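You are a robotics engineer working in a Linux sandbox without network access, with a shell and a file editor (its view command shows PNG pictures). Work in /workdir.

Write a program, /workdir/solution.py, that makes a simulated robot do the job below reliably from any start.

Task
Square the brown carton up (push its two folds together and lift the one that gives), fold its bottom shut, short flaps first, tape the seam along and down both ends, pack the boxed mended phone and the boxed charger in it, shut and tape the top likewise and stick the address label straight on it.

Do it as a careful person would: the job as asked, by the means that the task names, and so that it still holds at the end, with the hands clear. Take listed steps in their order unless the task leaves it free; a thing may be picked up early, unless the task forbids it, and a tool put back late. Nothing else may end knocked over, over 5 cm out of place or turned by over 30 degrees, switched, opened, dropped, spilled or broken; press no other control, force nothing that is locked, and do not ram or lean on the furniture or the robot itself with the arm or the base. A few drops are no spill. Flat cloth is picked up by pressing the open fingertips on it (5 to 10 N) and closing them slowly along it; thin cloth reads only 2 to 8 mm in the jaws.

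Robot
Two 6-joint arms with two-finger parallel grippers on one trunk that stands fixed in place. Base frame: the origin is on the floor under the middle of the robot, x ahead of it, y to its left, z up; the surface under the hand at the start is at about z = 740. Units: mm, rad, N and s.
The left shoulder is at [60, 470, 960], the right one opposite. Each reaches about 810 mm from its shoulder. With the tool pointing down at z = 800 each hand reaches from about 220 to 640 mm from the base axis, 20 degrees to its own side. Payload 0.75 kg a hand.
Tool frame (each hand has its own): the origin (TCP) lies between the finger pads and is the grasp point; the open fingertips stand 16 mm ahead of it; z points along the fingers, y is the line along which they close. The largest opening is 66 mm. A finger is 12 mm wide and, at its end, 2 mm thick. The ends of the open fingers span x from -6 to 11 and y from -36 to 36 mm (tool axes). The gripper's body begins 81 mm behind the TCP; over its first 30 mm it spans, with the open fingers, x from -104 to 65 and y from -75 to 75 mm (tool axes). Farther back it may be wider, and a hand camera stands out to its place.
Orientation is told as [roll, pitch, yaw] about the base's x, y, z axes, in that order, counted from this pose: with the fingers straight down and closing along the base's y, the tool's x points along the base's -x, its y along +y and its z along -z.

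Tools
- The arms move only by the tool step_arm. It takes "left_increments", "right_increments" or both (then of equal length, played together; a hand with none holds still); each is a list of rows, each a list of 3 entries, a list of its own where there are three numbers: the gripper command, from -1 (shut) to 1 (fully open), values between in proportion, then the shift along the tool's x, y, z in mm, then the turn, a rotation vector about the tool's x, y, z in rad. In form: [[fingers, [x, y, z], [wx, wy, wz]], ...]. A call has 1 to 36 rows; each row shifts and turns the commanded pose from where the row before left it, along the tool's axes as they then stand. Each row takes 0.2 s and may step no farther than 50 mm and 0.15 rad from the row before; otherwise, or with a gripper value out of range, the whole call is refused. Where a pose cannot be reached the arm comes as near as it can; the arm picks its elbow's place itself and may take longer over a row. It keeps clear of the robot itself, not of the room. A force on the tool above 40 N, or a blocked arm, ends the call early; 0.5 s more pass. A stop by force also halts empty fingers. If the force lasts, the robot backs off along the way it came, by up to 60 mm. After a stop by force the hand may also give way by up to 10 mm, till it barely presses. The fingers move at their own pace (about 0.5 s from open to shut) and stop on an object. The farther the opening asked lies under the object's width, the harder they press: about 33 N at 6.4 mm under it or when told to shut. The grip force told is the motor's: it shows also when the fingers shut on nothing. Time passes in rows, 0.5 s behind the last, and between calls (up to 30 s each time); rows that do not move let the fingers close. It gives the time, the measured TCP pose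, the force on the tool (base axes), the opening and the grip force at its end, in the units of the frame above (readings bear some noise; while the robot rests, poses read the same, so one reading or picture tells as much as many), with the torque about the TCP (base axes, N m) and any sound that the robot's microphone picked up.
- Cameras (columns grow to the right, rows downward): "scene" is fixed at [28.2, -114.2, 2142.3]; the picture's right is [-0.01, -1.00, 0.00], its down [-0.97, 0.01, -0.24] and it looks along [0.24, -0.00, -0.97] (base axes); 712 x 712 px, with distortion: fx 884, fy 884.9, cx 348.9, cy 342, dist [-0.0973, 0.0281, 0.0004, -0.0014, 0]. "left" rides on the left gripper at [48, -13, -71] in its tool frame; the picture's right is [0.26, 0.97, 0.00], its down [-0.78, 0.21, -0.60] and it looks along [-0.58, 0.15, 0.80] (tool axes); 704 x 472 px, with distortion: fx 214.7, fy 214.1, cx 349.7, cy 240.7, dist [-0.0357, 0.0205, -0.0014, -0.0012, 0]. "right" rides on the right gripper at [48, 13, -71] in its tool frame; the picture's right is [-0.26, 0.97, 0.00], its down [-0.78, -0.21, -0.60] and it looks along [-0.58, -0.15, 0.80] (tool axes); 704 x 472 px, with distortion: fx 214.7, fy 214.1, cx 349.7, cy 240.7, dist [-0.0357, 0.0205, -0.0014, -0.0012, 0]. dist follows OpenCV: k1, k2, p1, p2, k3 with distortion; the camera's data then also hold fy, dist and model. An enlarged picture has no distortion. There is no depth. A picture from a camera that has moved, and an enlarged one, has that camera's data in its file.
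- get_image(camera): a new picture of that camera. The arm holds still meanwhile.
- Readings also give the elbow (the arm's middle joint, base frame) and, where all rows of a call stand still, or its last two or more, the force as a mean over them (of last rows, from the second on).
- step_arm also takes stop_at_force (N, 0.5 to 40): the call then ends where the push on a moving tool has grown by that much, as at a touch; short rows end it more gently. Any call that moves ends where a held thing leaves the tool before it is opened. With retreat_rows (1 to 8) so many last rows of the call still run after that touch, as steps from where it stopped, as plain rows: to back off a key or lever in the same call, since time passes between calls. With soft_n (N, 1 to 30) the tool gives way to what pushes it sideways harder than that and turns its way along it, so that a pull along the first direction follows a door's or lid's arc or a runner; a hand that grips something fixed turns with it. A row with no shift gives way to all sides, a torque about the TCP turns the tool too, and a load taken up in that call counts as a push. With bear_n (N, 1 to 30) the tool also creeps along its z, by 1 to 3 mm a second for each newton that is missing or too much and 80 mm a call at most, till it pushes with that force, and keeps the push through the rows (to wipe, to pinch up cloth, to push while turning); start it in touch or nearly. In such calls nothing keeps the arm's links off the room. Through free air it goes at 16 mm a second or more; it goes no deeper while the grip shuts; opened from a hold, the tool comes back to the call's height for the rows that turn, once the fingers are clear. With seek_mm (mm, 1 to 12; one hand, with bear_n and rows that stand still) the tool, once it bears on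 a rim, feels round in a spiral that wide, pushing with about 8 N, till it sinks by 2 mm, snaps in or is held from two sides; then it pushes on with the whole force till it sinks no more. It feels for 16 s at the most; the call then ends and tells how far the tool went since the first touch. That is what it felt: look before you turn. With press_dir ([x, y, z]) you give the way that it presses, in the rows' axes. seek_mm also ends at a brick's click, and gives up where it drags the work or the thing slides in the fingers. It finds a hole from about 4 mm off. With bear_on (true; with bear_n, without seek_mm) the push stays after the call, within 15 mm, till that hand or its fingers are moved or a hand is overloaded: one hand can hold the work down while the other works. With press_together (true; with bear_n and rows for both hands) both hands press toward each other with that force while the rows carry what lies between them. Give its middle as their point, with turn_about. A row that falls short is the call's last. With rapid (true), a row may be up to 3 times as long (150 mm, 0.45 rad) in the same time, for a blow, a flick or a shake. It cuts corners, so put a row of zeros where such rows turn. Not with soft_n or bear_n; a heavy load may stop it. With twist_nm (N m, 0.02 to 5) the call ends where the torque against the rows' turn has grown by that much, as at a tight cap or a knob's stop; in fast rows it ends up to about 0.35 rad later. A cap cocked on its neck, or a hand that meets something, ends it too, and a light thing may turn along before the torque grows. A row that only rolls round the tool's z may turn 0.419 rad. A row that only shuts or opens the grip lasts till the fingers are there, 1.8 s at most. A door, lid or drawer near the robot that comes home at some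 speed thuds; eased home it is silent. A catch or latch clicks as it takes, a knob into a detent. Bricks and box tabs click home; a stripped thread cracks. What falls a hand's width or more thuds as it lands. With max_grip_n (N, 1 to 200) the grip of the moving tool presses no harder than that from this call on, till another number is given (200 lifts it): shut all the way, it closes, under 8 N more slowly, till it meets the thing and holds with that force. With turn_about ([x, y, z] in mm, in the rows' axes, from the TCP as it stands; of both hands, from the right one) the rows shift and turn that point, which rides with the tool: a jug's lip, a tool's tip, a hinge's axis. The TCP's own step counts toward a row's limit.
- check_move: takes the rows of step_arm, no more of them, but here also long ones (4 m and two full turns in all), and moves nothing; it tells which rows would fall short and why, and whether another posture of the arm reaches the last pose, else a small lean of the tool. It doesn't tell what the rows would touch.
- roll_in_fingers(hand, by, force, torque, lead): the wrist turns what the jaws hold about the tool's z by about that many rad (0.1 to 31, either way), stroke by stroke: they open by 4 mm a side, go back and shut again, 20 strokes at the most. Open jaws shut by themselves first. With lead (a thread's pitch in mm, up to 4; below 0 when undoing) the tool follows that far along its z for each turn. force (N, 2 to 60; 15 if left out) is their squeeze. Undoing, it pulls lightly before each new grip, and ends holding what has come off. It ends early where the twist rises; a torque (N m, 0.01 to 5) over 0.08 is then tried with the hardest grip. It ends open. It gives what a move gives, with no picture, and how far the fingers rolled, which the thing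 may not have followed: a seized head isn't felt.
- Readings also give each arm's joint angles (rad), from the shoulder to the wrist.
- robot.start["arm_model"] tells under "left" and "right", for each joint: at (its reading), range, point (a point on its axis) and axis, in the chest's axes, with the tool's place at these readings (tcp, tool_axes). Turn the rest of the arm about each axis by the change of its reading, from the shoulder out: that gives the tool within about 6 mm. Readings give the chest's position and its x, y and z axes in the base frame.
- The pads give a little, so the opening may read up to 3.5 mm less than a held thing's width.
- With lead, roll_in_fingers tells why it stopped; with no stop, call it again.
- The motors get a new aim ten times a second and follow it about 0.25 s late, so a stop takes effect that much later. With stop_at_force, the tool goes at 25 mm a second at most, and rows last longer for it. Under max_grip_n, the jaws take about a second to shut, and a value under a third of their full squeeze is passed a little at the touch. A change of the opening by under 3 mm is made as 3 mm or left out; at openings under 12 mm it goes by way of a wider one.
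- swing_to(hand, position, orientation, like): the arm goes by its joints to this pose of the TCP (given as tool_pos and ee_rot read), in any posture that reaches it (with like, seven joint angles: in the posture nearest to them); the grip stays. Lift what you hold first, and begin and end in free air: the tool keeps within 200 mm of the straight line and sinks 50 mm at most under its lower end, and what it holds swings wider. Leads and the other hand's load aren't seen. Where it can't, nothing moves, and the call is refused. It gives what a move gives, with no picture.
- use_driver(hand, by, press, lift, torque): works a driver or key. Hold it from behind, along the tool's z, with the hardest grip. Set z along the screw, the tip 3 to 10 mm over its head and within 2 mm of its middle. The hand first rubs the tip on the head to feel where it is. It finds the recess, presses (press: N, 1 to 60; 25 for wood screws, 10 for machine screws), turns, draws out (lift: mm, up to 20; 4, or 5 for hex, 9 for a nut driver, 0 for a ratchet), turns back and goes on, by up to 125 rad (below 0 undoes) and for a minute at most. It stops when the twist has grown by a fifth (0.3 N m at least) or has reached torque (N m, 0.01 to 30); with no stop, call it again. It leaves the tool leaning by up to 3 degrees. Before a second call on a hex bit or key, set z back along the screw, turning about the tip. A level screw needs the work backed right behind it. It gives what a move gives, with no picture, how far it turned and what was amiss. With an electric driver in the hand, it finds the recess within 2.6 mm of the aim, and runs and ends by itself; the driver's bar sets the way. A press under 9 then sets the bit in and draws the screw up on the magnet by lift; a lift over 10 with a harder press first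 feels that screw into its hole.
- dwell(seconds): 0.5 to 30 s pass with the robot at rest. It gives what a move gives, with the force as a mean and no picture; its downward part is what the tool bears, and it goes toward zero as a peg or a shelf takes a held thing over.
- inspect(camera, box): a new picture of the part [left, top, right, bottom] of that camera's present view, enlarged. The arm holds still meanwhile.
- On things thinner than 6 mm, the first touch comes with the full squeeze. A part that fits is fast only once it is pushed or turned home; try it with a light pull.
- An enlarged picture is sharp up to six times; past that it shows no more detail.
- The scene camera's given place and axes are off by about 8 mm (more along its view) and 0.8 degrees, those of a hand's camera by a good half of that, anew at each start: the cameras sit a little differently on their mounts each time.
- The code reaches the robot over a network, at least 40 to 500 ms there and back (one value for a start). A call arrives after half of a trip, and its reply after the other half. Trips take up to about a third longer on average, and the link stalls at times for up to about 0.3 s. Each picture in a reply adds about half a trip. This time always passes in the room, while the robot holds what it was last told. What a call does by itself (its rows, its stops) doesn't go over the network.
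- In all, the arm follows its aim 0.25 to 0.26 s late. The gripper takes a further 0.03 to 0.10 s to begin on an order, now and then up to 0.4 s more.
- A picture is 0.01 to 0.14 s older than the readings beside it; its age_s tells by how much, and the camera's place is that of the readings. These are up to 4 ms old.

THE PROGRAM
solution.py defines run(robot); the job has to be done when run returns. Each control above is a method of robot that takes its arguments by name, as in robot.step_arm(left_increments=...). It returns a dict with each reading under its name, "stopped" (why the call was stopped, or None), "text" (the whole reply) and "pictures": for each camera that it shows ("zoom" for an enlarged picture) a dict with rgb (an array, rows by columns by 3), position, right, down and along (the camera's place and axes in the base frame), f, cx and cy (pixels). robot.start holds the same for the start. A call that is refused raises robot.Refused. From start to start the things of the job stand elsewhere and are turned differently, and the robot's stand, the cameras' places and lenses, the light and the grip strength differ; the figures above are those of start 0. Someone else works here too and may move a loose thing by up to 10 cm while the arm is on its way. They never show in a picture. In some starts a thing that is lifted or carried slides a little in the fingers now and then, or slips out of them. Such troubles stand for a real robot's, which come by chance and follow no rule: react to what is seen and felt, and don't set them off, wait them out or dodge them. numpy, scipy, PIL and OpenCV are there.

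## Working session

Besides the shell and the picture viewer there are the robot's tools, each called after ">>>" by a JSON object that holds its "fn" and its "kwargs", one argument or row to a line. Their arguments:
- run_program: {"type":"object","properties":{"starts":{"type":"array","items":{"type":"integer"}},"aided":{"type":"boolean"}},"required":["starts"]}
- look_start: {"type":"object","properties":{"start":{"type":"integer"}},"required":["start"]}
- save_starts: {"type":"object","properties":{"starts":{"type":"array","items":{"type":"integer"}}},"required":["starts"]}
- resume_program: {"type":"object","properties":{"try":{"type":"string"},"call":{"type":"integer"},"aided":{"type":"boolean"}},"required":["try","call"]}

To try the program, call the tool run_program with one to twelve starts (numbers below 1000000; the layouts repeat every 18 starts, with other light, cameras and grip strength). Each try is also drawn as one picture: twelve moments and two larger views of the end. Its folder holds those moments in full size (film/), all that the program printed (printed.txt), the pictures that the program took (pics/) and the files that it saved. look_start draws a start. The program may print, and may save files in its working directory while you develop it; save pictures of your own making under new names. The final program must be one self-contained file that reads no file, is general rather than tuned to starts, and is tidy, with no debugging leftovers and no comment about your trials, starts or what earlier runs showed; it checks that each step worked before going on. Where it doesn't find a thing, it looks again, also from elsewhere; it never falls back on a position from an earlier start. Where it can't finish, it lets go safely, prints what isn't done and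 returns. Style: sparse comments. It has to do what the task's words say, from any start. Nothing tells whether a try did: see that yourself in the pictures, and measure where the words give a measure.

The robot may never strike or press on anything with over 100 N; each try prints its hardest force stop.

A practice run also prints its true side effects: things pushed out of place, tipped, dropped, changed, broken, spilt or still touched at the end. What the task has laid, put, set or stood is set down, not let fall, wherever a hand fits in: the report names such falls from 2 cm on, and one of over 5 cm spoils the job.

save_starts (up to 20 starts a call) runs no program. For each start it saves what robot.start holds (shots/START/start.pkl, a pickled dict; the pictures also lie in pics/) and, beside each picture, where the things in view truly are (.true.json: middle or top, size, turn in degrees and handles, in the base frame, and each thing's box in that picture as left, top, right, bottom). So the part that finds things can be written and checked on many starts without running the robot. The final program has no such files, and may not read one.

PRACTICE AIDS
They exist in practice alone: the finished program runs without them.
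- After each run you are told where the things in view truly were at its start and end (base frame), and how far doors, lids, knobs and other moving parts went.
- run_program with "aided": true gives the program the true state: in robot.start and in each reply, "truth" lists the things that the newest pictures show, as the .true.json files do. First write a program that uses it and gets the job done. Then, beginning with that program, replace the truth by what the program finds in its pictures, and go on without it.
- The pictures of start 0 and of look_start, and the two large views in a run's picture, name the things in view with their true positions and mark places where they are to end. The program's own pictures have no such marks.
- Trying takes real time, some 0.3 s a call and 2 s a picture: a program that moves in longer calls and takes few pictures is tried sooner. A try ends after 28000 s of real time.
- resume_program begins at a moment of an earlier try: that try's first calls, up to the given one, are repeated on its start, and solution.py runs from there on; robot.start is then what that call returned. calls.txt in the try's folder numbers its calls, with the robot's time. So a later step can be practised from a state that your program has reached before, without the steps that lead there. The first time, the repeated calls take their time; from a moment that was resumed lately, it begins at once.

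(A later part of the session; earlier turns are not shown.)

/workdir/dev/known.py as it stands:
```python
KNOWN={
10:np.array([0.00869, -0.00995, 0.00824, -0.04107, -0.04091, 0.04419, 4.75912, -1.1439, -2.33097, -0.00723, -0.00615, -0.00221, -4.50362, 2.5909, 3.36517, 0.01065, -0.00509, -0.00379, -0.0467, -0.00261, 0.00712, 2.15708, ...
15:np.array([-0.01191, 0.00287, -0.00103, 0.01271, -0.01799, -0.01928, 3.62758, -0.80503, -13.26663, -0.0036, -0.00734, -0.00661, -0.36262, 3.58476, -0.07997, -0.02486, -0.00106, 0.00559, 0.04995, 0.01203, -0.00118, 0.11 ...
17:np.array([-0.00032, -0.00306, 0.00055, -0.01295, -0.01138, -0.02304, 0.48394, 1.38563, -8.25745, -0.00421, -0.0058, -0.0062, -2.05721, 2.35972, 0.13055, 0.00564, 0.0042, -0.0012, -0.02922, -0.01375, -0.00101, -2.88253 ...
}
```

```bash
cd /workdir && ls -la . dev runs && cat b.sh
```

```text
.:
total 64
drwxr-xr-x  8 agent agent  4096 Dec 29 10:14 .
drwxr-xr-x 22 root  root   4096 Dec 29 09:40 ..
drwxr-xr-x  2 agent agent  4096 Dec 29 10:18 __pycache__
-rwxr-xr-x  1 agent agent   137 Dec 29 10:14 b.sh
drwxr-xr-x  2 agent agent  4096 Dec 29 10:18 dev
-rw-r--r--  1 agent agent   664 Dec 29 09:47 mont.py
drwxr-xr-x  2 agent agent  4096 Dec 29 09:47 pics
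drwxr-xr-x 16 agent agent  4096 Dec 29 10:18 runs
drwxr-xr-x 20 agent agent  4096 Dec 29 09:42 shots
-rw-r--r--  1 agent agent 17168 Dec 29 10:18 solution.py
drwxr-xr-x  3 agent agent  4096 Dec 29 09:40 start0

dev:
total 92
drwxr-xr-x 2 agent agent 4096 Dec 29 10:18 .
drwxr-xr-x 8 agent agent 4096 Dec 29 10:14 ..
-rw-r--r-- 1 agent agent 4312 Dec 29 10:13 cal.py
-rw-r--r-- 1 agent agent 3497 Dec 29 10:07 design.py
-rw-r--r-- 1 agent agent 1936 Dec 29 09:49 e1.py
-rw-r--r-- 1 agent agent 1749 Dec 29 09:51 e2.py
-rw-r--r-- 1 agent agent 1368 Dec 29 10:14 e3.py
-rw-r--r-- 1 agent agent 2337 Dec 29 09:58 e4.py
-rw-r--r-- 1 agent agent  567 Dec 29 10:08 e5.py
-rw-r--r-- 1 agent agent 1063 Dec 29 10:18 e6.py
-rw-r--r-- 1 agent agent 1311 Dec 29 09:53 fit1.py
-rw-r--r-- 1 agent agent 1102 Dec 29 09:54 fit2.py
-rw-r--r-- 1 agent agent 1391 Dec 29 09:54 fit3.py
-rw-r--r-- 1 agent agent 1614 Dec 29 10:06 fit4.py
-rw-r--r-- 1 agent agent 1265 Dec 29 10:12 fit5.py
-rw-r--r-- 1 agent agent 1084 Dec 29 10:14 known.py
-rw-r--r-- 1 agent agent 2035 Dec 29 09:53 lib0.py
-rw-r--r-- 1 agent agent 8674 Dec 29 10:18 lib1.py
-rw-r--r-- 1 agent agent 1076 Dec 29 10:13 t_cal.py
-rw-r--r-- 1 agent agent 3434 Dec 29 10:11 t_cal2.py

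runs:
total 64
drwxr-xr-x 16 agent agent 4096 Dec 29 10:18 .
drwxr-xr-x  8 agent agent 4096 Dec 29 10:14 ..
drwxr-xr-x  4 agent agent 4096 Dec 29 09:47 002_start3
drwxr-xr-x  4 agent agent 4096 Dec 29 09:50 003_start3
drwxr-xr-x  4 agent agent 4096 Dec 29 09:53 004_start3
drwxr-xr-x  4 agent agent 4096 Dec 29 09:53 004_start9
drwxr-xr-x  4 agent agent 4096 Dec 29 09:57 005_start0
drwxr-xr-x  4 agent agent 4096 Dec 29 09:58 006_start10
drwxr-xr-x  4 agent agent 4096 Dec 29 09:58 006_start8
drwxr-xr-x  4 agent agent 4096 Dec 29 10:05 007_start10
drwxr-xr-x  4 agent agent 4096 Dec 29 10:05 007_start8
drwxr-xr-x  4 agent agent 4096 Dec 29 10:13 008_start10
drwxr-xr-x  4 agent agent 4096 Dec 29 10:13 008_start15
drwxr-xr-x  4 agent agent 4096 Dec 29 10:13 008_start17
drwxr-xr-x  4 agent agent 4096 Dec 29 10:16 009_start17
drwxr-xr-x  4 agent agent 4096 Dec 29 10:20 010_start17
#!/bin/bash
cd /workdir; cat dev/lib0.py dev/lib1.py dev/cal.py dev/known.py "$@" > solution.py; python3 -m py_compile solution.py; date
```

```bash
cd /workdir && cat dev/lib0.py dev/lib1.py
```

```text
import numpy as np, json, cv2
from scipy.spatial.transform import Rotation as Rot
R0=np.diag([-1.,1,-1])
np.set_printoptions(precision=1,suppress=True,linewidth=200)
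def toR(e): return Rot.from_euler('xyz',e).as_matrix()@R0
def toE(R): return Rot.from_matrix(R@R0).as_euler('xyz')
def V(*a): return np.array(a,float)
def unit(v): return np.asarray(v,float)/np.linalg.norm(v)
def rot(axis,deg): return Rot.from_rotvec(unit(axis)*np.radians(deg)).as_matrix()
X,Y,Z=np.eye(3)
def rv(R): return Rot.from_matrix(R).as_rotvec()
def Rx(a): c,s=np.cos(a),np.sin(a); return np.array([[1,0,0],[0,c,-s],[0,s,c]])
def Ry(a): c,s=np.cos(a),np.sin(a); return np.array([[c,0,s],[0,1,0],[-s,0,c]])
def Rz(a): c,s=np.cos(a),np.sin(a); return np.array([[c,-s,0],[s,c,0],[0,0,1]])
SH={'left':V(60,470,960),'right':V(60,-470,960)}
SG={'left':V(-1,1,1,-1,1,-1),'right':np.ones(6)}
JI=[0,1,3,4,5,6]
LO=V(-3.054,-1.815,0.035,-3.054,-1.832,-3.054);HI=V(3.054,1.221,3.106,3.054,2.199,3.054)
def fk(h,q,full=False):
    R1=Rz(q[0]);R2=R1@Ry(q[1]);e=SH[h]+R2@V(59.55,0,300);R3=R2@Ry(q[2]);w=e+R3@V(0,0,300)
    R4=R3@Rz(q[3]);R5=R4@Ry(q[4]);R=R5@Rz(q[5]);p=w+R[:,2]*199.8
    if full: return p,R,[SH[h],SH[h],e,w,w,w],[Z,R1[:,1],R1[:,1],R3[:,2],R4[:,1],R[:,2]]
    return p,R
def wrap(a): return (a+np.pi)%(2*np.pi)-np.pi
def ik(h,p,R,near):
    w=p-R[:,2]*199.8-SH[h];q0=np.arctan2(w[1],w[0]);r=np.hypot(w[0],w[1]);d=np.linalg.norm(w)
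    a=np.hypot(59.55,300);off=np.arctan2(59.55,300)
    c=np.clip((d*d-a*a-300**2)/(2*a*300),-1,1);b=np.arccos(c)
    q1=np.arctan2(r,w[2])-np.arctan2(300*np.sin(b),a+300*c)-off;q2=b+off
    M=(Rz(q0)@Ry(q1+q2)).T@R
    q4=np.arccos(np.clip(M[2,2],-1,1));q3=np.arctan2(M[1,2],M[0,2]);q5=np.arctan2(M[2,1],-M[2,0])
    out=[]
    for s in ((q3,q4,q5),(q3+np.pi,-q4,q5+np.pi)):
        q=V(q0,q1,q2,*s);q[[3,5]]=near[[3,5]]+wrap(q[[3,5]]-near[[3,5]]);out.append(q)
    return min(out,key=lambda q:np.abs(q-near).sum())
def jac(h,q):
    p,R,P,A=fk(h,q,True)
    return np.array([np.r_[np.cross(a,p-o),a] for o,a in zip(P,A)]).T
import pickle
TIP=16.0
def aim(z,y):
    z=unit(z);y=unit(y-z*(np.dot(y,z)));return np.c_[np.cross(y,z),y,z]
def gravity(h,q):
    p,R,P,A=fk(h,q,True);e,w=P[2],P[3]
    ms=[(0.8,(SH[h]+e)/2,1),(0.9,(e+w)/2,2),(0.9,w+R[:,2]*90,5)]
    return V(*[sum(m*np.cross(x-P[j],-9.81e-3*Z)@A[j] for m,x,k in ms if k>=j) for j in range(6)])
def band(h,q):
    g=gravity(h,q)
    return (V(.0036,.0154,.005,.006,.007,.005)+g*V(0,.0035,.0028,.012,.0065,0),
            V(-.0034,-.0085,-.0133,-.004,-.005,-.005)+g*V(0,.0015,.003,.011,.006,0))
def slerp(Ra,Rb,t): return Ra@Rot.from_rotvec(rv(Ra.T@Rb)*t).as_matrix()
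class Arm:
    def __init__(s,h): s.h=h;s.grip=1.0;s.y=np.zeros(15);s.side=np.full(6,.5)
    def fk(s,q): p,R=fk(s.h,q+s.y[:6]);return p+s.y[12:],R
    def ik(s,p,R,near): return ik(s.h,p-s.y[12:],R,near+s.y[:6])-s.y[:6]
class Rig:
    def __init__(s,robot):
        s.robot=robot;s.seen={};s.arm={h:Arm(h) for h in SH};s.read(robot.start)
        for a in s.arm.values():
            a.cmd=fk(a.h,a.q-np.mean(band(a.h,a.q),0)*0);a.des=(a.p,a.R);a.qd=a.q.copy()
        s.x=np.zeros(36)
    def setcal(s,x):
        s.x=x
        for h,a in s.arm.items(): a.y=x[AT[h]:][:15];a.des=a.fk(a.qd)
        s.read(s.last)
    def read(s,r):
        if 'left_tool_pos' in r:
            for h,a in s.arm.items():
                a.raw=(V(*r[h+'_tool_pos']),toR(r[h+'_ee_rot']));a.q=ik(h,*a.raw,V(*r[h+'_joint angles'])[JI]*SG[h]);a.p,a.R=a.fk(a.q)
                a.f=V(*r[h+'_contact_force']);a.gap=r[h+'_finger_gap'];a.t=V(*r[h+'_ft_torque'])
            s.clock=r['clock']
        if 'truth' in r: s.truth={t['name'].replace('brown carton ',''):t for t in r['truth']};s.seen.update(s.truth)
        if 'left_tool_pos' in r: s.last=r
        return r
    def swing(s,h,p,R,like=None):
        a=s.arm[h];q=a.ik(V(*p),R,a.qd if like is None else like);pc,Rc=fk(h,q);j=np.zeros(7);j[JI]=q*SG[h]
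        r=s.read(s.robot.swing_to(hand=h,position=pc.tolist(),orientation=toE(Rc).tolist(),like=j.tolist()))
        a.cmd=(pc,Rc);a.side=np.clip(.5+(q-a.qd)/.002,0,1);a.des=(V(*p),R);a.qd=q
        if r['stopped']: print('swing stopped',r['stopped']);a.cmd=a.raw;a.des=(a.p,a.R);a.qd=a.q
        return r
    def play(s,paths,**kw):
        """paths: hand -> list of (p,R,grip), one for each row"""
        n=len(next(iter(paths.values())));cm={}
        for h,path in paths.items():
            a=s.arm[h];q=a.qd;side=a.side;out=[];bad=None
            for p,R,g in path:
                qn=a.ik(p,R,q)
                if np.linalg.norm(a.fk(qn)[0]-p)>1 or (qn<LO).any() or (qn>HI).any() or np.abs(qn-q).max()>.4: bad=(h,p,qn.round(2).tolist())
                neg,pos=band(h,qn)
                side=np.clip(side+(qn-q)/0.002,0,1);q=qn
                out.append((*fk(h,q-(neg+(pos-neg)*side)),g,q,side))
            cm[h]=out
            if bad: print('IK',*bad)
        for i in range(0,n,36):
            args={}
            for h in paths:
                p0,Ra=s.arm[h].cmd;rows=[];cm[h+'line']=[(p0,Ra)]
                for p,R,g,q,side in cm[h][i:i+36]:
                    d=Ra.T@(p-p0);w=rv(Ra.T@R)
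                    d*=min(1,49.9/max(1e-9,np.linalg.norm(d)));w*=min(1,.1499/max(1e-9,np.linalg.norm(w)))
                    rows.append([float(g),d.tolist(),w.tolist()]);p0=p0+Ra@d;Ra=Ra@Rot.from_rotvec(w).as_matrix()
                    cm[h+'line'].append((p0,Ra))
                args[h+'_increments']=rows
            r=s.read(s.robot.step_arm(**args,**kw))
            k=len(rows)-1
            if r['stopped']:
                import re
                m=re.search(r'row (\d+)',r['stopped'])
                if m: k=int(m.group(1))-1
                if 'stop_at_force' not in kw or 'as was asked' not in r['stopped']: print('STOP',r['stopped'])
            for h in paths:
                a=s.arm[h];line=cm[h+'line'];a.cmd=line[k+1]
                a.des=paths[h][i+k][:2];a.grip=paths[h][i+k][2];a.qd,a.side=cm[h][i+k][3:]
                if r['stopped']:
                    u=line[k+1][0]-line[k][0];t=1+(a.p-a.des[0])@u/max(u@u,1e-6) if u@u>.01 else 1
                    a.cmd=(line[k][0]+u*t,slerp(line[k][1],line[k+1][1],np.clip(t,0,1)))
                    if 'now the measured' in r['stopped']: a.cmd=a.raw
                    a.des=(a.p.copy(),a.R.copy());a.qd=a.q.copy()
            if r['stopped']: break
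        return r
    def line(s,h,way,step=30,turn=.11,n=None):
        a=s.arm[h];p0,Ra=a.des;g=a.grip;out=[]
        for w in way:
            p=p0 if w[0] is None else V(*w[0]);R=Ra if len(w)<2 or w[1] is None else w[1]
            if len(w)>2: g=w[2]
            k=n or max(1,int(np.ceil(max(np.linalg.norm(p-p0)/step,np.linalg.norm(rv(Ra.T@R))/turn))))
            out+=[(p0+(p-p0)*(i+1)/k,slerp(Ra,R,(i+1)/k),g) for i in range(k)];p0,Ra=p,R
        return out
    def go(s,h,*way,step=30,turn=.11,**kw): return s.play({h:s.line(h,way,step,turn)},**kw)
    def both(s,L,R,step=30,turn=.11,**kw):
        P={'left':[],'right':[]};keep={h:(a.des,a.grip) for h,a in s.arm.items()}
        for wl,wr in zip(L,R):
            n=max(len(s.line('left',[wl],step,turn)),len(s.line('right',[wr],step,turn)))
            for h,w in (('left',wl),('right',wr)):
                P[h]+=s.line(h,[w],n=n);s.arm[h].des=P[h][-1][:2];s.arm[h].grip=P[h][-1][2]
        for h,a in s.arm.items(): a.des,a.grip=keep[h]
        return s.play(P,**kw)
    def trim(s,h):
        a=s.arm[h];a.cmd=(a.cmd[0]+a.p-a.des[0],a.R@a.des[1].T@a.cmd[1])
    def touch(s,h,d,force=5,step=4):
        r=s.go(h,(s.arm[h].des[0]+d,),step=step,stop_at_force=force);return bool(r['stopped'])
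    def fingers(s,h,g,**kw):
        s.arm[h].grip=g;return s.read(s.robot.step_arm(**{h+'_increments':[[g,[0,0,0],[0,0,0]]]},**kw))
    def pic(s,cam='scene'): return s.read(s.robot.get_image(camera=cam))['pictures'][cam]
    def zoom(s,c,half,cam='scene'):
        P=s.robot.start['pictures'][cam];d=V(*c)-P['position'];z=d@P['along']
        u,v=P['cx']+P['f']*(d@P['right'])/z,P['cy']+P['f']*(d@P['down'])/z;k=half*P['f']/z
        H,W=P['rgb'].shape[:2];k=min(k,W/2-1);u=np.clip(u,k,W-k);v=np.clip(v,k,H-k)
        return s.read(s.robot.inspect(camera=cam,box=[int(u-k),int(v-k),int(u+k),int(v+k)]))['pictures']['zoom']
    def tip(s,h): a=s.arm[h];return a.p+a.R[:,2]*TIP
    def say(s,tag,*hands):
        t=s.truth;o=f'{tag} t={s.clock}'
        for h in hands: a=s.arm[h];o+=f' |{h[0]} {s.tip(h).round().astype(int).tolist()} e{(a.p-a.des[0]).round().astype(int).tolist()} F{a.f.round().astype(int).tolist()} g{a.gap}'
        c=t.get('brown carton')
        if c: o+=f" | box{c['centre']} y{c['yaw']} t{c['tilt']}"
        o+=' | '+' '.join(''.join(w[0] for w in k.split())+'='+str(v['now']) for k,v in sorted(t.items()) if 'now' in v and abs(v['now'])>1.5 and k!='back wall')
        print(o.replace(', ',',').replace('.0,',',').replace('.0]',']').replace('.0 ',' '))
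def at(tip,R,*g): return (V(*tip)-R[:,2]*TIP,R,*g)
PARK={'left':V(.55,-.8,2.0,0,1.5,0),'right':V(-.55,-.8,2.0,0,1.5,0)}
VIEWS={'left':[[-.6,.52,.73,-.05,1.94,.54],[-.23,.25,1.87,-1.16,1.13,1.99],[.4,-.04,2.39,-.9,1.2,1.75],[.05,.24,1.79,-.88,1.35,-.54],
  [-.53,.14,2.01,-1.44,.83,-1.12],[-.61,-.03,1.85,-.93,.36,.96],[-1.38,-.25,2.2,1.13,.75,-1.13],[-1.3,-.07,2.11,.88,1.01,-2.26]],
 'right':[[1.59,-.3,2.25,-1.17,1.43,1.36],[1.32,-.03,2.39,-1.59,.45,1.5],[.73,.36,1.11,-.44,1.96,2.03],[.42,.47,1.03,.87,1.6,.73],
  [.02,.27,1.85,.93,1.29,-1.7],[-.54,.08,2.33,1.12,1.63,.23],[.6,.07,2.16,1.46,.52,.83],[-.37,-.72,2.38,1.05,1.07,.39]]}
def joint_path(h,qa,qb,n): return [h.fk(qa+(qb-qa)*(i+1)/n) for i in range(n)]
def joints(g,goal,grip=None):
    n=2
    while True:
        P={h:[g.arm[h].des]+joint_path(g.arm[h],g.arm[h].qd,V(*q),n) for h,q in goal.items()}
        if all(np.linalg.norm(a[0]-b[0])<38 and np.linalg.norm(rv(a[1].T@b[1]))<.12 for p in P.values() for a,b in zip(p[1:],p[2:])) and all(np.abs(V(*q)-g.arm[h].qd).max()/n<.14 for h,q in goal.items()): break
        n+=1
    return g.play({h:[(p,R,g.arm[h].grip if grip is None else grip) for p,R in P[h][1:]] for h in P})

def frame(g):
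    t=g.truth.get('brown carton') or g.seen['brown carton'];c=V(*t['centre']);yaw=np.radians(t['yaw']);u=V(np.cos(yaw),np.sin(yaw),0)
    return V(c[0],c[1],740),u,np.cross(Z,u)
def lean(d,al): return -Z*np.cos(np.radians(al))+d*np.sin(np.radians(al))
def drag(g,goal,gyaw):
    c,u,v=frame(g);u2=rot(Z,gyaw)@X;k=110
    R=aim(-Z,-u);R2=aim(-Z,-u2);goal=V(*goal,740)
    g.swing('right',*at(c+u*k+Z*120,R));g.go('right',at(c+u*k+Z*25,R,1));g.go('right',at(c+u*k+Z*7,R),step=5);g.say('press','right')
    g.go('right',at(goal+u2*k+Z*7,R2),step=12);g.say('dragged','right');g.go('right',at(goal+u2*k+Z*80,R2))
```

```bash
cd /workdir && cat dev/cal.py dev/known.py dev/e6.py dev/e5.py; head -c 3000 runs/010_start17/printed.txt
```

```text
from scipy.optimize import least_squares
class Cam:
    def __init__(s,P):
        s.rgb=P['rgb'];s.c=V(*P['position'])
        u,_,vt=np.linalg.svd(np.c_[P['right'],P['down'],P['along']]);s.R=u@vt
        s.K=np.array([[P['f'],0,P['cx']],[0,P.get('fy',P['f']),P['cy']],[0,0,1.]]);s.dist=V(*P.get('dist',[0]*5))
    def project(s,pts):
        d=(np.asarray(pts,float)-s.c)@s.R;z=np.maximum(d[...,2],1e-3)
        x,y=np.clip(d[...,0]/z,-3,3),np.clip(d[...,1]/z,-3,3);k1,k2,p1,p2,k3=s.dist;r=x*x+y*y;k=1+r*(k1+r*(k2+r*k3))
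        return np.stack([s.K[0,0]*(x*k+2*p1*x*y+p2*(r+2*x*x))+s.K[0,2],s.K[1,1]*(y*k+p1*(r+2*y*y)+2*p2*x*y)+s.K[1,2]],-1)
    def sheet(s,o,a,b,size):
        i,j=np.meshgrid(np.arange(size[0]),np.arange(size[1]))
        uv=(s.project(o+i[...,None]*a+j[...,None]*b)+PIX).astype(np.float32);H,W=s.rgb.shape[:2]
        ok=(uv[...,0]>0)&(uv[...,1]>0)&(uv[...,0]<W-1)&(uv[...,1]<H-1)
        return cv2.remap(s.rgb,uv[...,0],uv[...,1],cv2.INTER_CUBIC,borderMode=cv2.BORDER_REPLICATE),ok
PIX=-0.5
AT={'left':0,'right':15,'scene':30}
SHEETS=[(V(780,650,785),V(0,-1.1,0),V(-1.1,0,0),(1300,600)),(V(790,150,1060),V(0,-1.1,0),V(-.45,0,-1),(720,340))]
def features(cam):
    sift=cv2.SIFT_create(1200,contrastThreshold=.02);out=[]
    for o,a,b,size in SHEETS:
        im,ok=cam.sheet(o,a,b,size);im=cv2.cvtColor(im,cv2.COLOR_RGB2GRAY)
        ok=cv2.erode(ok.astype(np.uint8),np.ones((9,9)))
        kp={(round(k.pt[0]),round(k.pt[1])):k for k in sift.detect(im,ok) if k.size<14}
        kp=[cv2.KeyPoint(*k.pt,k.size,0,k.response,k.octave) for k in kp.values()]
        if len(kp)<5: out.append(None);continue
        kp,des=sift.compute(im,kp);xy=np.array([k.pt for k in kp])-.25
        d=(o+xy[:,:1]*a+xy[:,1:]*b-cam.c)@cam.R;des=np.sqrt(des/des.sum(1,keepdims=True))
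        out.append((d/np.linalg.norm(d,axis=1,keepdims=True),des))
    return out
def meet(c1,d1,c2,d2):
    n=np.cross(d1,d2);nn=np.maximum((n*n).sum(-1),1e-9);b=c2-c1
    t1=(np.cross(b,d2)*n).sum(-1)/nn;t2=(np.cross(b,d1)*n).sum(-1)/nn
    return (b*n).sum(-1)/np.sqrt(nn),t1,t2,np.sqrt(nn)
def calibrate(views):
    cams=[v[0] for v in views];F=[features(c) for c in cams];M=[]
    for i in range(len(views)):
        for j in range(i):
            if views[i][1]==views[j][1]=='scene': continue
            for A,B in zip(F[i],F[j]):
                if A is None or B is None: continue
                S=A[1]@B[1].T;b=S.argmax(1);top=np.sqrt(np.maximum(2-2*np.sort(S,1)[:,-2:],0));a=np.arange(len(b))
                ok=(top[:,1]<.8*top[:,0])&(S.argmax(0)[b]==a)&(top[:,1]<.5)
                gap,t1,t2,sn=meet(cams[i].c,A[0]@cams[i].R.T,cams[j].c,B[0][b]@cams[j].R.T)
                z=cams[i].c[2]+t1*(A[0]@cams[i].R.T)[:,2]
                ok&=(abs(gap)<70)&(t1>90)&(t2>90)&(z>600)&(z<1150)&(sn>.15)
                k=np.flatnonzero(ok)
                if len(k)>=4: M+=[(i,j,*A[0][m],*B[0][b[m]]) for m in k[np.argsort(top[k,1])][:60]]
    M=np.array(M);I,J=M[:,0].astype(int),M[:,1].astype(int);f=V(*[min(c.K[0,0],2000) for c in cams])
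    def poses(x):
        out=[]
        for cam,h,q in views:
            y=x[AT[h]:]
            out.append(corrected(cam,h,q,y))
        return np.array([o[0] for o in out]),np.array([o[1] for o in out])
    def gaps(x):
        C,R=poses(x)
        gap,t1,t2,_=meet(C[I],np.einsum('nij,nj->ni',R[I],M[:,2:5]),C[J],np.einsum('nij,nj->ni',R[J],M[:,5:8]))
        return gap,np.sqrt((t1/f[I])**2+(t2/f[J])**2+1)
    prior=np.r_[np.tile([.02,.01,.01,.05,.03,.03]+[3,3,7]+[.006]*3+[4,4,1.5],2),[8]*3,[.012]*3];x=np.zeros(36)
    for scale in (12,6,3,1.5,1,.6,.4,.4,.4):
        gap,sig=gaps(x);w=1/(1+(gap/sig/scale)**2)/sig/max(scale,1)
        Jm=np.array([(gaps(x+np.eye(36)[k]*prior*.01)[0]-gap)*w/.01 for k in range(36)]).T
        H=Jm.T@Jm+np.eye(36)
        x=x-prior*np.linalg.solve(H,Jm.T@(gap*w)+x/prior)
    gap,sig=gaps(x);good=abs(gap/sig)<1
    return x,dict(n=len(M),good=good.sum(),rms=np.median(abs(gap/sig)),per=[int((good&((I==i)|(J==i))).sum()) for i in range(len(views))],cov=np.linalg.inv(H)*np.outer(prior,prior))
def corrected(cam,h,q,y):
    if h=='scene': return cam.c+y[:3],cam.R@Rot.from_rotvec(y[3:6]).as_matrix()
    p0,Ra=fk(h,q);p,R=fk(h,q+y[:6])
    return p+y[12:15]+R@(Ra.T@(cam.c-p0)+y[6:9]),R@Ra.T@cam.R@Rot.from_rotvec(y[9:12]).as_matrix()
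KNOWN={
10:np.array([0.00869, -0.00995, 0.00824, -0.04107, -0.04091, 0.04419, 4.75912, -1.1439, -2.33097, -0.00723, -0.00615, -0.00221, -4.50362, 2.5909, 3.36517, 0.01065, -0.00509, -0.00379, -0.0467, -0.00261, 0.00712, 2.15708, -1.03749, -1.30697, -0.00026, -0.00412, -0.0017, -4.31698, 3.35385, -2.91298, -0.71759, 3.22099, -12.86229, -0.00491, -0.00178, 0.00871]),
15:np.array([-0.01191, 0.00287, -0.00103, 0.01271, -0.01799, -0.01928, 3.62758, -0.80503, -13.26663, -0.0036, -0.00734, -0.00661, -0.36262, 3.58476, -0.07997, -0.02486, -0.00106, 0.00559, 0.04995, 0.01203, -0.00118, 0.11084, 0.96317, -6.63443, -0.0033, 0.00284, 0.00176, 0.6862, 2.87365, -0.10709, 0.5057, 10.16635, 5.32093, 0.00917, -0.00774, -0.00432]),
17:np.array([-0.00032, -0.00306, 0.00055, -0.01295, -0.01138, -0.02304, 0.48394, 1.38563, -8.25745, -0.00421, -0.0058, -0.0062, -2.05721, 2.35972, 0.13055, 0.00564, 0.0042, -0.0012, -0.02922, -0.01375, -0.00101, -2.88253, -0.18394, 6.87898, 0.00106, -0.00472, -0.00346, -5.49802, 3.09492, 0.34005, 2.32092, 1.58146, -13.38594, -0.00052, 0.00619, -0.01414]),
}
def run(robot):
    g=Rig(robot);g.setcal(KNOWN[17])
    drag(g,(345,-150),-90)
    first=True
    for zl,zr in ((1,7),(1,9),(1,11),(3,7),(3,9),(3,11),(5,7),(5,9),(5,11)):
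        c,u,v=frame(g);A=c-u*111;C=c+u*261
        RL=aim(lean(u,18),-u);RR=aim(lean(-u,12),-u)
        L=lambda p:at(p-RL[:,1]*33,RL,1);R=lambda p:at(p+RR[:,1]*33,RR,1)
        if first: g.swing('left',*L(A-u*10+Z*120)[:2]);g.both([L(A-u*10+Z*30)],[R(C+u*10+Z*30)]);first=False
        g.both([L(A-u*10+Z*20),L(A-u*10+Z*zl),L(A-u*3+Z*zl)],[R(C+u*10+Z*20),R(C+u*10+Z*zr),R(C+u*3+Z*zr)],step=6)
        for h in SH: g.trim(h)
        g.both([L(A+u*5+Z*zl)],[R(C-u*7+Z*zr)],step=4);g.say(f'{zl},{zr} push','left','right')
        g.both([L(A+u*10+Z*zl)],[R(C-u*18+Z*zr)],step=4);g.say('   more','left','right')
        g.both([L(A+u*10+Z*zl)],[R(C-u*18+Z*(zr+10))],step=4);g.say('   lift','left','right')
        if g.truth['left wall']['now']>4: g.pic('right');g.pic('left')
        g.both([L(A+u*10+Z*zl),L(A-u*10+Z*zl),L(A-u*10+Z*20)],[R(C-u*18+Z*zr),R(C+u*10+Z*zr),R(C+u*10+Z*20)],step=6)
def run(robot):
    g=Rig(robot);log=[];T=dict(g.truth)
    joints(g,PARK);g.say('park','left','right')
    sc=[g.pic()];T.update(g.truth)
    sc+=[g.zoom(V(480,80,780),330),g.zoom(V(520,-340,780),330)];T.update(g.truth)
    for i in range(8):
        joints(g,{h:VIEWS[h][i] for h in SH})
        for h in SH:
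            P=g.pic(h);a=g.arm[h];log.append(dict(h=h,P=P,q=a.q.copy(),p=a.p.copy(),R=a.R.copy()))
        print(i,[(g.arm[h].q-VIEWS[h][i]).round(3).tolist() for h in SH]) if i==7 else 0
    joints(g,PARK)
    pickle.dump((sc,log,T),open('log.pkl','wb'))
press t=4.6 |r [431,-249,752] e[0,-1,5] F[-3,-2,16] g66 | box[435,-137,742] y-92 t0 | lw=2.0
dragged t=7 |r [348,-258,753] e[3,2,6] F[6,3,3] g66 | box[350,-147,743] y-91 t0 | lw=2.0
1,7 push t=15.9 |l [353,-68,751] e[1,4,0] F[-7,17,5] g66 |r [348,-374,753] e[1,-5,0] F[-5,-9,6] g66 | box[350,-147,742] y-91 t0 | lw=2.0
   more t=17.4 |l [355,-68,750] e[4,9,-1] F[-12,27,10] g66.1 |r [348,-372,753] e[2,-15,-1] F[-7,-23,9] g66.1 | box[352,-146,742] y-91 t0 | lw=2.0
   lift t=18.9 |l [356,-68,750] e[4,9,-1] F[-10,26,10] g66.1 |r [347,-372,760] e[1,-14,-3] F[0,-21,-5] g66.1 | box[352,-146,744] y-91 t1 | lw=2.0
1,9 push t=25.7 |l [354,-68,751] e[1,4,0] F[-7,16,5] g66 |r [349,-374,756] e[1,-5,0] F[-6,-10,7] g66 | box[352,-147,742] y-92 t0 | lw=2.0
   more t=27.1 |l [356,-68,750] e[3,9,-1] F[-12,28,10] g66.1 |r [350,-373,755] e[2,-15,-1] F[-6,-21,10] g66.1 | box[353,-147,742] y-92 t0 | lw=2.0
   lift t=28.7 |l [356,-68,750] e[3,9,-1] F[-12,26,12] g66.1 |r [349,-372,762] e[0,-15,-3] F[0,-18,-3] g66.1 | box[353,-147,742] y-92 t0 | lw=4.8
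1,11 push t=36.9 |l [357,-69,751] e[1,3,0] F[-8,16,5] g66 |r [346,-374,757] e[1,-6,0] F[-4,-10,5] g66 | box[354,-148,742] y-92 t0 | lw=2.0
   more t=38.4 |l [360,-68,750] e[4,9,-1] F[-11,27,11] g66.1 |r [347,-373,757] e[2,-15,-1] F[-7,-23,7] g66.1 | box[356,-147,742] y-92 t0 | lw=2.0
   lift t=39.8 |l [360,-69,750] e[4,8,-1] F[-12,28,11] g66.1 |r [346,-372,765] e[0,-14,-3] F[-1,-19,-4] g66.1 | box[356,-147,742] y-93 t0 | lw=5.2
3,7 push t=47.3 |l [361,-67,751] e[2,4,-2] F[-7,16,5] g66 |r [344,-372,753] e[1,-5,-1] F[-5,-8,3] g66 | box[356,-146,742] y-93 t0 | lw=2.0
   more t=48.8 |l [367,-65,751] e[8,11,-2] F[-8,26,7] g66 |r [344,-370,753] e[0,-13,-1] F[-7,-20,11] g66.1 | box[360,-144,742] y-94 t0 | lw=2.0
   lift t=50.3 |l [368,-65,751] e[9,11,-2] F[-8,25,7] g66.1 |r [343,-368,760] e[-1,-12,-4] F[-2,-18,-4] g66.1 | box[361,-143,744] y-94 t1 | lw=2.0
3,9 push t=56.6 |l [363,-64,753] e[2,4,0] F[-8,16,4] g66 |r [345,-368,755] e[0,-4,-1] F[-3,-8,4] g66 | box[358,-142,742] y-93 t0 | lw=2.0
   more t=58 |l [368,-63,753] e[7,10,0] F[-7,23,9] g66 |r [348,-366,755] e[2,-13,-1] F[-6,-20,8] g66.1 | box[362,-141,742] y-94 t0 | lw=2.0
   lift t=59.5 |l [370,-62,753] e[9,11,0] F[-6,23,10] g66.1 |r [347,-365,764] e[1,-11,-2] F[1,-18,-4] g66.1 | box[363,-140,742] y-94 t0 | lw=5.7
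3,11 push t=67 |l [367,-62,754] e[2,3,1] F[-7,15,5] g66 |r [344,-366,757] e[0,-5,-1] F[-7,-9,6] g66 | box[360,-141,742] y-95 t0 | lw=2.0
   more t=68.5 |l [373,-59,753] e[9,11,0] F[-8,23,8] g66 |r [345,-362,756] e[0,-12,-1] F[-7,-20,9] g66.1 | box[365,-137,742] y-95 t0 | lw=2.0
   lift t=70 |l [374,-59,753] e[10,12,0] F[-9,26,9] g66.1 |r [344,-362,763] e[0,-11,-5] F[-2,-16,-5] g66.1 | box[365,-137,742] y-96 t0 | lw=4.7
5,7 push t=77.5 |l [371,-59,754] e[3,4,-1] F[-8,15,3] g66 |r [342,-363,753] e[0,-5,0] F[-4,-8,2] g66 | box[363,-137,742] y-95 t0 | lw=2.0
   more t=79 |l [379,-56,753] e[11,11,-2] F[-7,24,7] g66 |r [344,-359,753] e[0,-12,-1] F[-7,-18,6] g66.1 | box[3
```

View /workdir/start0/pics/000_scene.png

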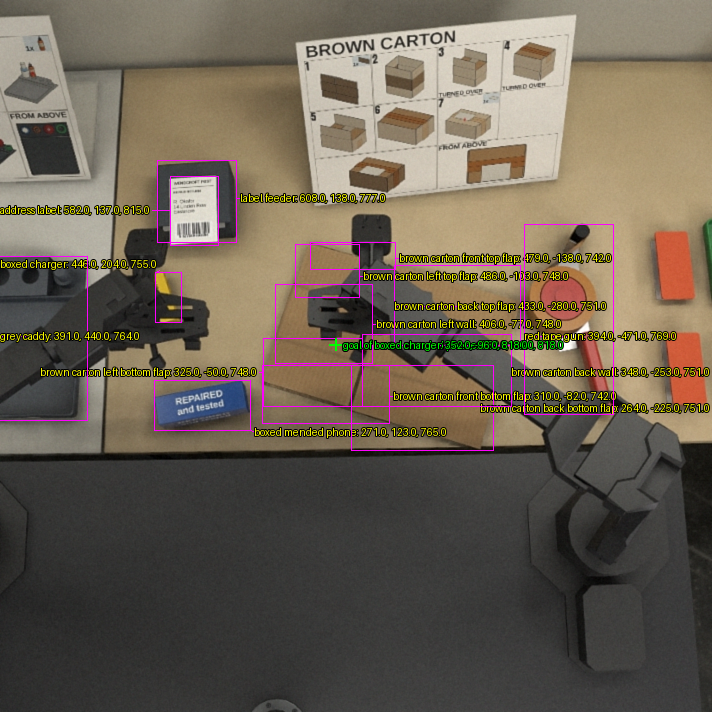

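```bash
cd /workdir && ls runs/010_start17 runs/010_start17/* shots/17 shots/17/pics && python3 -c "
import pickle,json
s=pickle.load(open('shots/17/start.pkl','rb'))
print(s.keys())
import glob
for f in glob.glob('shots/17/pics/*scene*.true.json'):
    t=json.load(open(f))
    for x in (t if isinstance(t,list) else t.get('things',t)): print(x)
"
```

```text
runs/010_start17/calls.txt
runs/010_start17/film.png
runs/010_start17/printed.txt
runs/010_start17/solution.py

runs/010_start17:
calls.txt
film
film.png
pics
printed.txt
solution.py

runs/010_start17/film:
00_0s.png
01_15s.png
02_22s.png
03_33s.png
04_44s.png
05_50s.png
06_63s.png
07_68s.png
08_79s.png
09_90s.png
10_95s.png
11_105s.png

runs/010_start17/pics:
000_left.json
000_left.png
000_right.json
000_right.png
000_scene.json
000_scene.png
021_right.json
021_right.png
022_left.json
022_left.png
030_right.json
030_right.png
031_left.json
031_left.png
045_right.json
045_right.png
046_left.json
046_left.png
054_right.json
054_right.png
055_left.json
055_left.png
063_right.json
063_right.png
064_left.json
064_left.png
072_right.json
072_right.png
073_left.json
073_left.png
081_right.json
081_right.png
082_left.json
082_left.png

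shots/17:
pics
start.pkl

shots/17/pics:
000_left.json
000_left.png
000_left.true.json
000_right.json
000_right.png
000_right.true.json
000_scene.json
000_scene.png
000_scene.true.json
dict_keys(['stopped', 'text', 'clock', 'left_tool_pos', 'left_ee_rot', 'left_contact_force', 'left_ft_torque', 'left_finger_gap', 'left_gripper_force', 'left_joint angles', 'left_elbow', 'right_tool_pos', 'right_ee_rot', 'right_contact_force', 'right_ft_torque', 'right_finger_gap', 'right_gripper_force', 'right_joint angles', 'right_elbow', 'chest position', 'chest axes', 'pictures', 'arm_model'])
{'name': 'brown carton', 'centre': [435.0, -138.0, 742.0], 'size': [220.0, 101.0, 4.0], 'yaw': -92.0, 'tilt': 0, 'foot_top_z': [740.0, 743.0]}
{'name': 'boxed mended phone', 'centre': [252.0, 91.0, 765.0], 'size': [140.0, 45.0, 50.0], 'yaw': -98.0, 'tilt': 0, 'foot_top_z': [740.0, 790.0], 'box': [193, 376, 276, 446]}
{'name': 'brown carton inside', 'top': [390.0, -136.0, 818.0], 'size': [208.0, 138.0], 'yaw': -92.0}
{'name': 'boxed charger', 'centre': [347.0, 77.0, 755.0], 'size': [85.0, 50.0, 30.0], 'yaw': 167.0, 'tilt': 0, 'foot_top_z': [740.0, 770.0], 'box': [242, 344, 293, 398]}
{'name': 'address label', 'centre': [523.0, 110.0, 815.0], 'size': [76.0, 114.0, 0.0], 'yaw': -62.0, 'tilt': 0, 'foot_top_z': [814.0, 816.0], 'box': [274, 247, 316, 301]}
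{'name': 'brown carton back wall', 'centre': [430.0, -288.0, 751.0], 'moves': 'turns', 'axis': [-1.0, 0.03, 0.0], 'pivot': [426.0, -398.0, 749.0], 'now': 178.0, 'shut_open': [90.0, 0.0], 'box': [402, 364, 534, 467]}
{'name': 'brown carton back bottom flap', 'centre': [341.0, -285.0, 751.0], 'handles': [[310.0, -319.0, 751.0]], 'moves': 'turns', 'axis': [-0.03, -1.0, 0.0], 'pivot': [379.0, -286.0, 751.0], 'now': 0.0, 'shut_open': [90.0, 0.0], 'box': [387, 411, 517, 505]}
{'name': 'brown carton back top flap', 'centre': [518.0, -291.0, 751.0], 'handles': [[548.0, -292.0, 751.0]], 'moves': 'turns', 'axis': [0.03, 1.0, 0.0], 'pivot': [480.0, -289.0, 751.0], 'now': 0.0, 'shut_open': [90.0, 0.0], 'box': [427, 343, 526, 410]}
{'name': 'brown carton front bottom flap', 'centre': [346.0, -135.0, 742.0], 'handles': [[317.0, -98.0, 742.0]], 'moves': 'turns', 'axis': [0.03, 1.0, 0.0], 'pivot': [384.0, -136.0, 742.0], 'now': 0.0, 'shut_open': [90.0, 0.0], 'box': [310, 411, 420, 467]}
{'name': 'brown carton left wall', 'centre': [436.0, -103.0, 748.0], 'moves': 'turns', 'axis': [-1.0, 0.03, 0.0], 'pivot': [433.0, -178.0, 749.0], 'now': 2.0, 'shut_open': [90.0, 0.0], 'box': [329, 334, 425, 409]}
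{'name': 'brown carton left bottom flap', 'centre': [351.0, -100.0, 748.0], 'handles': [[320.0, -123.0, 749.0]], 'moves': 'turns', 'axis': [-0.03, -1.0, 0.03], 'pivot': [389.0, -101.0, 748.0], 'now': 0.0, 'shut_open': [90.0, 0.0], 'box': [311, 375, 403, 446]}
{'name': 'brown carton front top flap', 'centre': [523.0, -141.0, 742.0], 'handles': [[553.0, -142.0, 742.0]], 'moves': 'turns', 'axis': [-0.03, -1.0, 0.0], 'pivot': [485.0, -140.0, 742.0], 'now': 0.0, 'shut_open': [90.0, 0.0], 'box': [373, 304, 432, 365]}
{'name': 'brown carton left top flap', 'centre': [521.0, -106.0, 748.0], 'handles': [[550.0, -107.0, 748.0]], 'moves': 'turns', 'axis': [0.03, 1.0, -0.03], 'pivot': [483.0, -104.0, 748.0], 'now': 0.0, 'shut_open': [90.0, 0.0], 'box': [354, 304, 430, 365]}
{'name': 'label feeder', 'centre': [546.0, 122.0, 777.0], 'size': [120.0, 118.0, 75.0], 'yaw': -62.0, 'tilt': 0, 'foot_top_z': [740.0, 815.0], 'box': [262, 236, 327, 305]}
{'name': 'red tape gun', 'centre': [394.0, -521.0, 769.0], 'size': [307.0, 125.0, 58.0], 'yaw': 10.0, 'tilt': 0, 'foot_top_z': [740.0, 798.0], 'handles': [[305.0, -554.0, 769.0]], 'box': [586, 401, 641, 548]}
{'name': 'leaflet', 'centre': [716.0, -282.0, 873.0], 'size': [420.0, 193.0, 265.0], 'yaw': -97.0, 'tilt': 0, 'foot_top_z': [740.0, 1005.0], 'box': [400, 133, 689, 379]}
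```

```bash
cd /workdir && ls pics runs/002_start3/pics runs/003_start3/pics runs/005_start0/pics | head -120; cat mont.py; cat dev/e1.py | head -40
```

```text
pics:
all0.png
all1.png
m.png
m1.png

runs/002_start3/pics:
000_left.json
000_left.png
000_right.json
000_right.png
000_scene.json
000_scene.png
003_scene.json
003_scene.png
004_zoom.json
004_zoom.png
005_zoom.json
005_zoom.png
006_zoom.json
006_zoom.png
007_zoom.json
007_zoom.png
008_zoom.json
008_zoom.png
009_zoom.json
009_zoom.png
011_right.json
011_right.png
014_right.json
014_right.png
016_right.json
016_right.png
018_right.json
018_right.png
021_left.json
021_left.png

runs/003_start3/pics:
000_left.json
000_left.png
000_right.json
000_right.png
000_scene.json
000_scene.png
038_left.json
038_left.png
040_left.json
040_left.png
043_left.json
043_left.png

runs/005_start0/pics:
000_left.json
000_left.png
000_right.json
000_right.png
000_scene.json
000_scene.png
004_zoom.json
004_zoom.png
011_right.json
011_right.png
012_left.json
012_left.png
017_zoom.json
017_zoom.png
021_zoom.json
021_zoom.png
025_zoom.json
025_zoom.png
033_zoom.json
033_zoom.png
import sys
from PIL import Image, ImageDraw
def mont(files,out,cols=2,scale=1.0):
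    ims=[Image.open(f).convert('RGB') for f in files]
    ims=[i.resize((int(i.width*scale),int(i.height*scale)),Image.LANCZOS) for i in ims]
    w=max(i.width for i in ims);h=max(i.height for i in ims)
    rows=(len(ims)+cols-1)//cols
    W=Image.new('RGB',(w*cols,h*rows))
    for k,(i,f) in enumerate(zip(ims,files)):
        W.paste(i,((k%cols)*w,(k//cols)*h))
        ImageDraw.Draw(W).text(((k%cols)*w+3,(k//cols)*h+3),f.split('/')[-1],fill=(255,255,0))
    W.save(out)
if __name__=='__main__':
    mont(sys.argv[3:],'/workdir/pics/m.png',int(sys.argv[1]),float(sys.argv[2]))
def run(robot):
    def pr(tag,r): print(tag,r['clock'],r['right_tool_pos'],r['right_ee_rot'],r['right_contact_force'],r['stopped'],list(r['pictures']), len(r.get('truth',[])))
    pr('s',robot.start)
    z=[1,[0,0,0],[0,0,0]]
    r=robot.step_arm(right_increments=[[1,[-40,0,0],[0,0,0]]]*2); pr('x+80',r); print(r['text'][-300:]); print(r.keys())
    for i in range(3):
        r=robot.step_arm(right_increments=[z]); pr('zero',r)
    r=robot.step_arm(right_increments=[[1,[0,0,40],[0,0,0]]]*2); pr('z-80',r)
    for i in range(4):
        r=robot.step_arm(right_increments=[[1,[0,0,-2],[0,0,0]]]); pr('z+2',r)
    for i in range(4):
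        r=robot.step_arm(right_increments=[[1,[0,2,0],[0,0,0]]]); pr('y+2',r)
    for i in range(4):
        r=robot.step_arm(right_increments=[[1,[0,-2,0],[0,0,0]]]); pr('y-2',r)
    r=robot.step_arm(right_increments=[[-1,[0,0,40],[0,0,0]]]*3); pr('z-120',r)
    r=robot.step_arm(right_increments=[[-1,[0,0,5],[0,0,0]]]*20,stop_at_force=6); pr('touch',r); print(r['text'][-300:])
    for i in range(2):
        r=robot.step_arm(right_increments=[[-1,[0,0,0],[0,0,0]]]); pr('zero',r)
    for i in range(5):
        r=robot.step_arm(right_increments=[[-1,[0,0,3],[0,0,0]]]); pr('press',r)
    r=robot.step_arm(right_increments=[[-1,[0,0,-40],[0,0,0]]]*3); pr('up',r)
    r=robot.check_move(right_increments=[[-1,[0,0,-900],[0,0,0]]]); print(r)
    r=robot.swing_to(hand='right',position=[400,-80,950],orientation=[0,0,0]); pr('swing',r)
    r=robot.step_arm(right_increments=[[-1,[0,0,0],[0,0,0]]]); pr('zero',r)
    r=robot.swing_to(hand='left',position=[400,150,1000],orientation=[-1.2,0,0]); print(r['left_tool_pos'],r['left_ee_rot'])
    robot.get_image(camera='left')
    r=robot.step_arm(right_increments=[[-1,[0,0,0],[0,0,0.1309]]]*12); pr('turn',r)
    robot.get_image(camera='left')
    r=robot.step_arm(right_increments=[[1,[0,0,0],[0,0,0]]]); pr('open',r)
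    robot.get_image(camera='left')
```

```bash
cd /workdir && python3 mont.py 2 0.8 runs/002_start3/pics/00{4,5,6,7,8,9}_zoom.png
```

```text
(no output)
```

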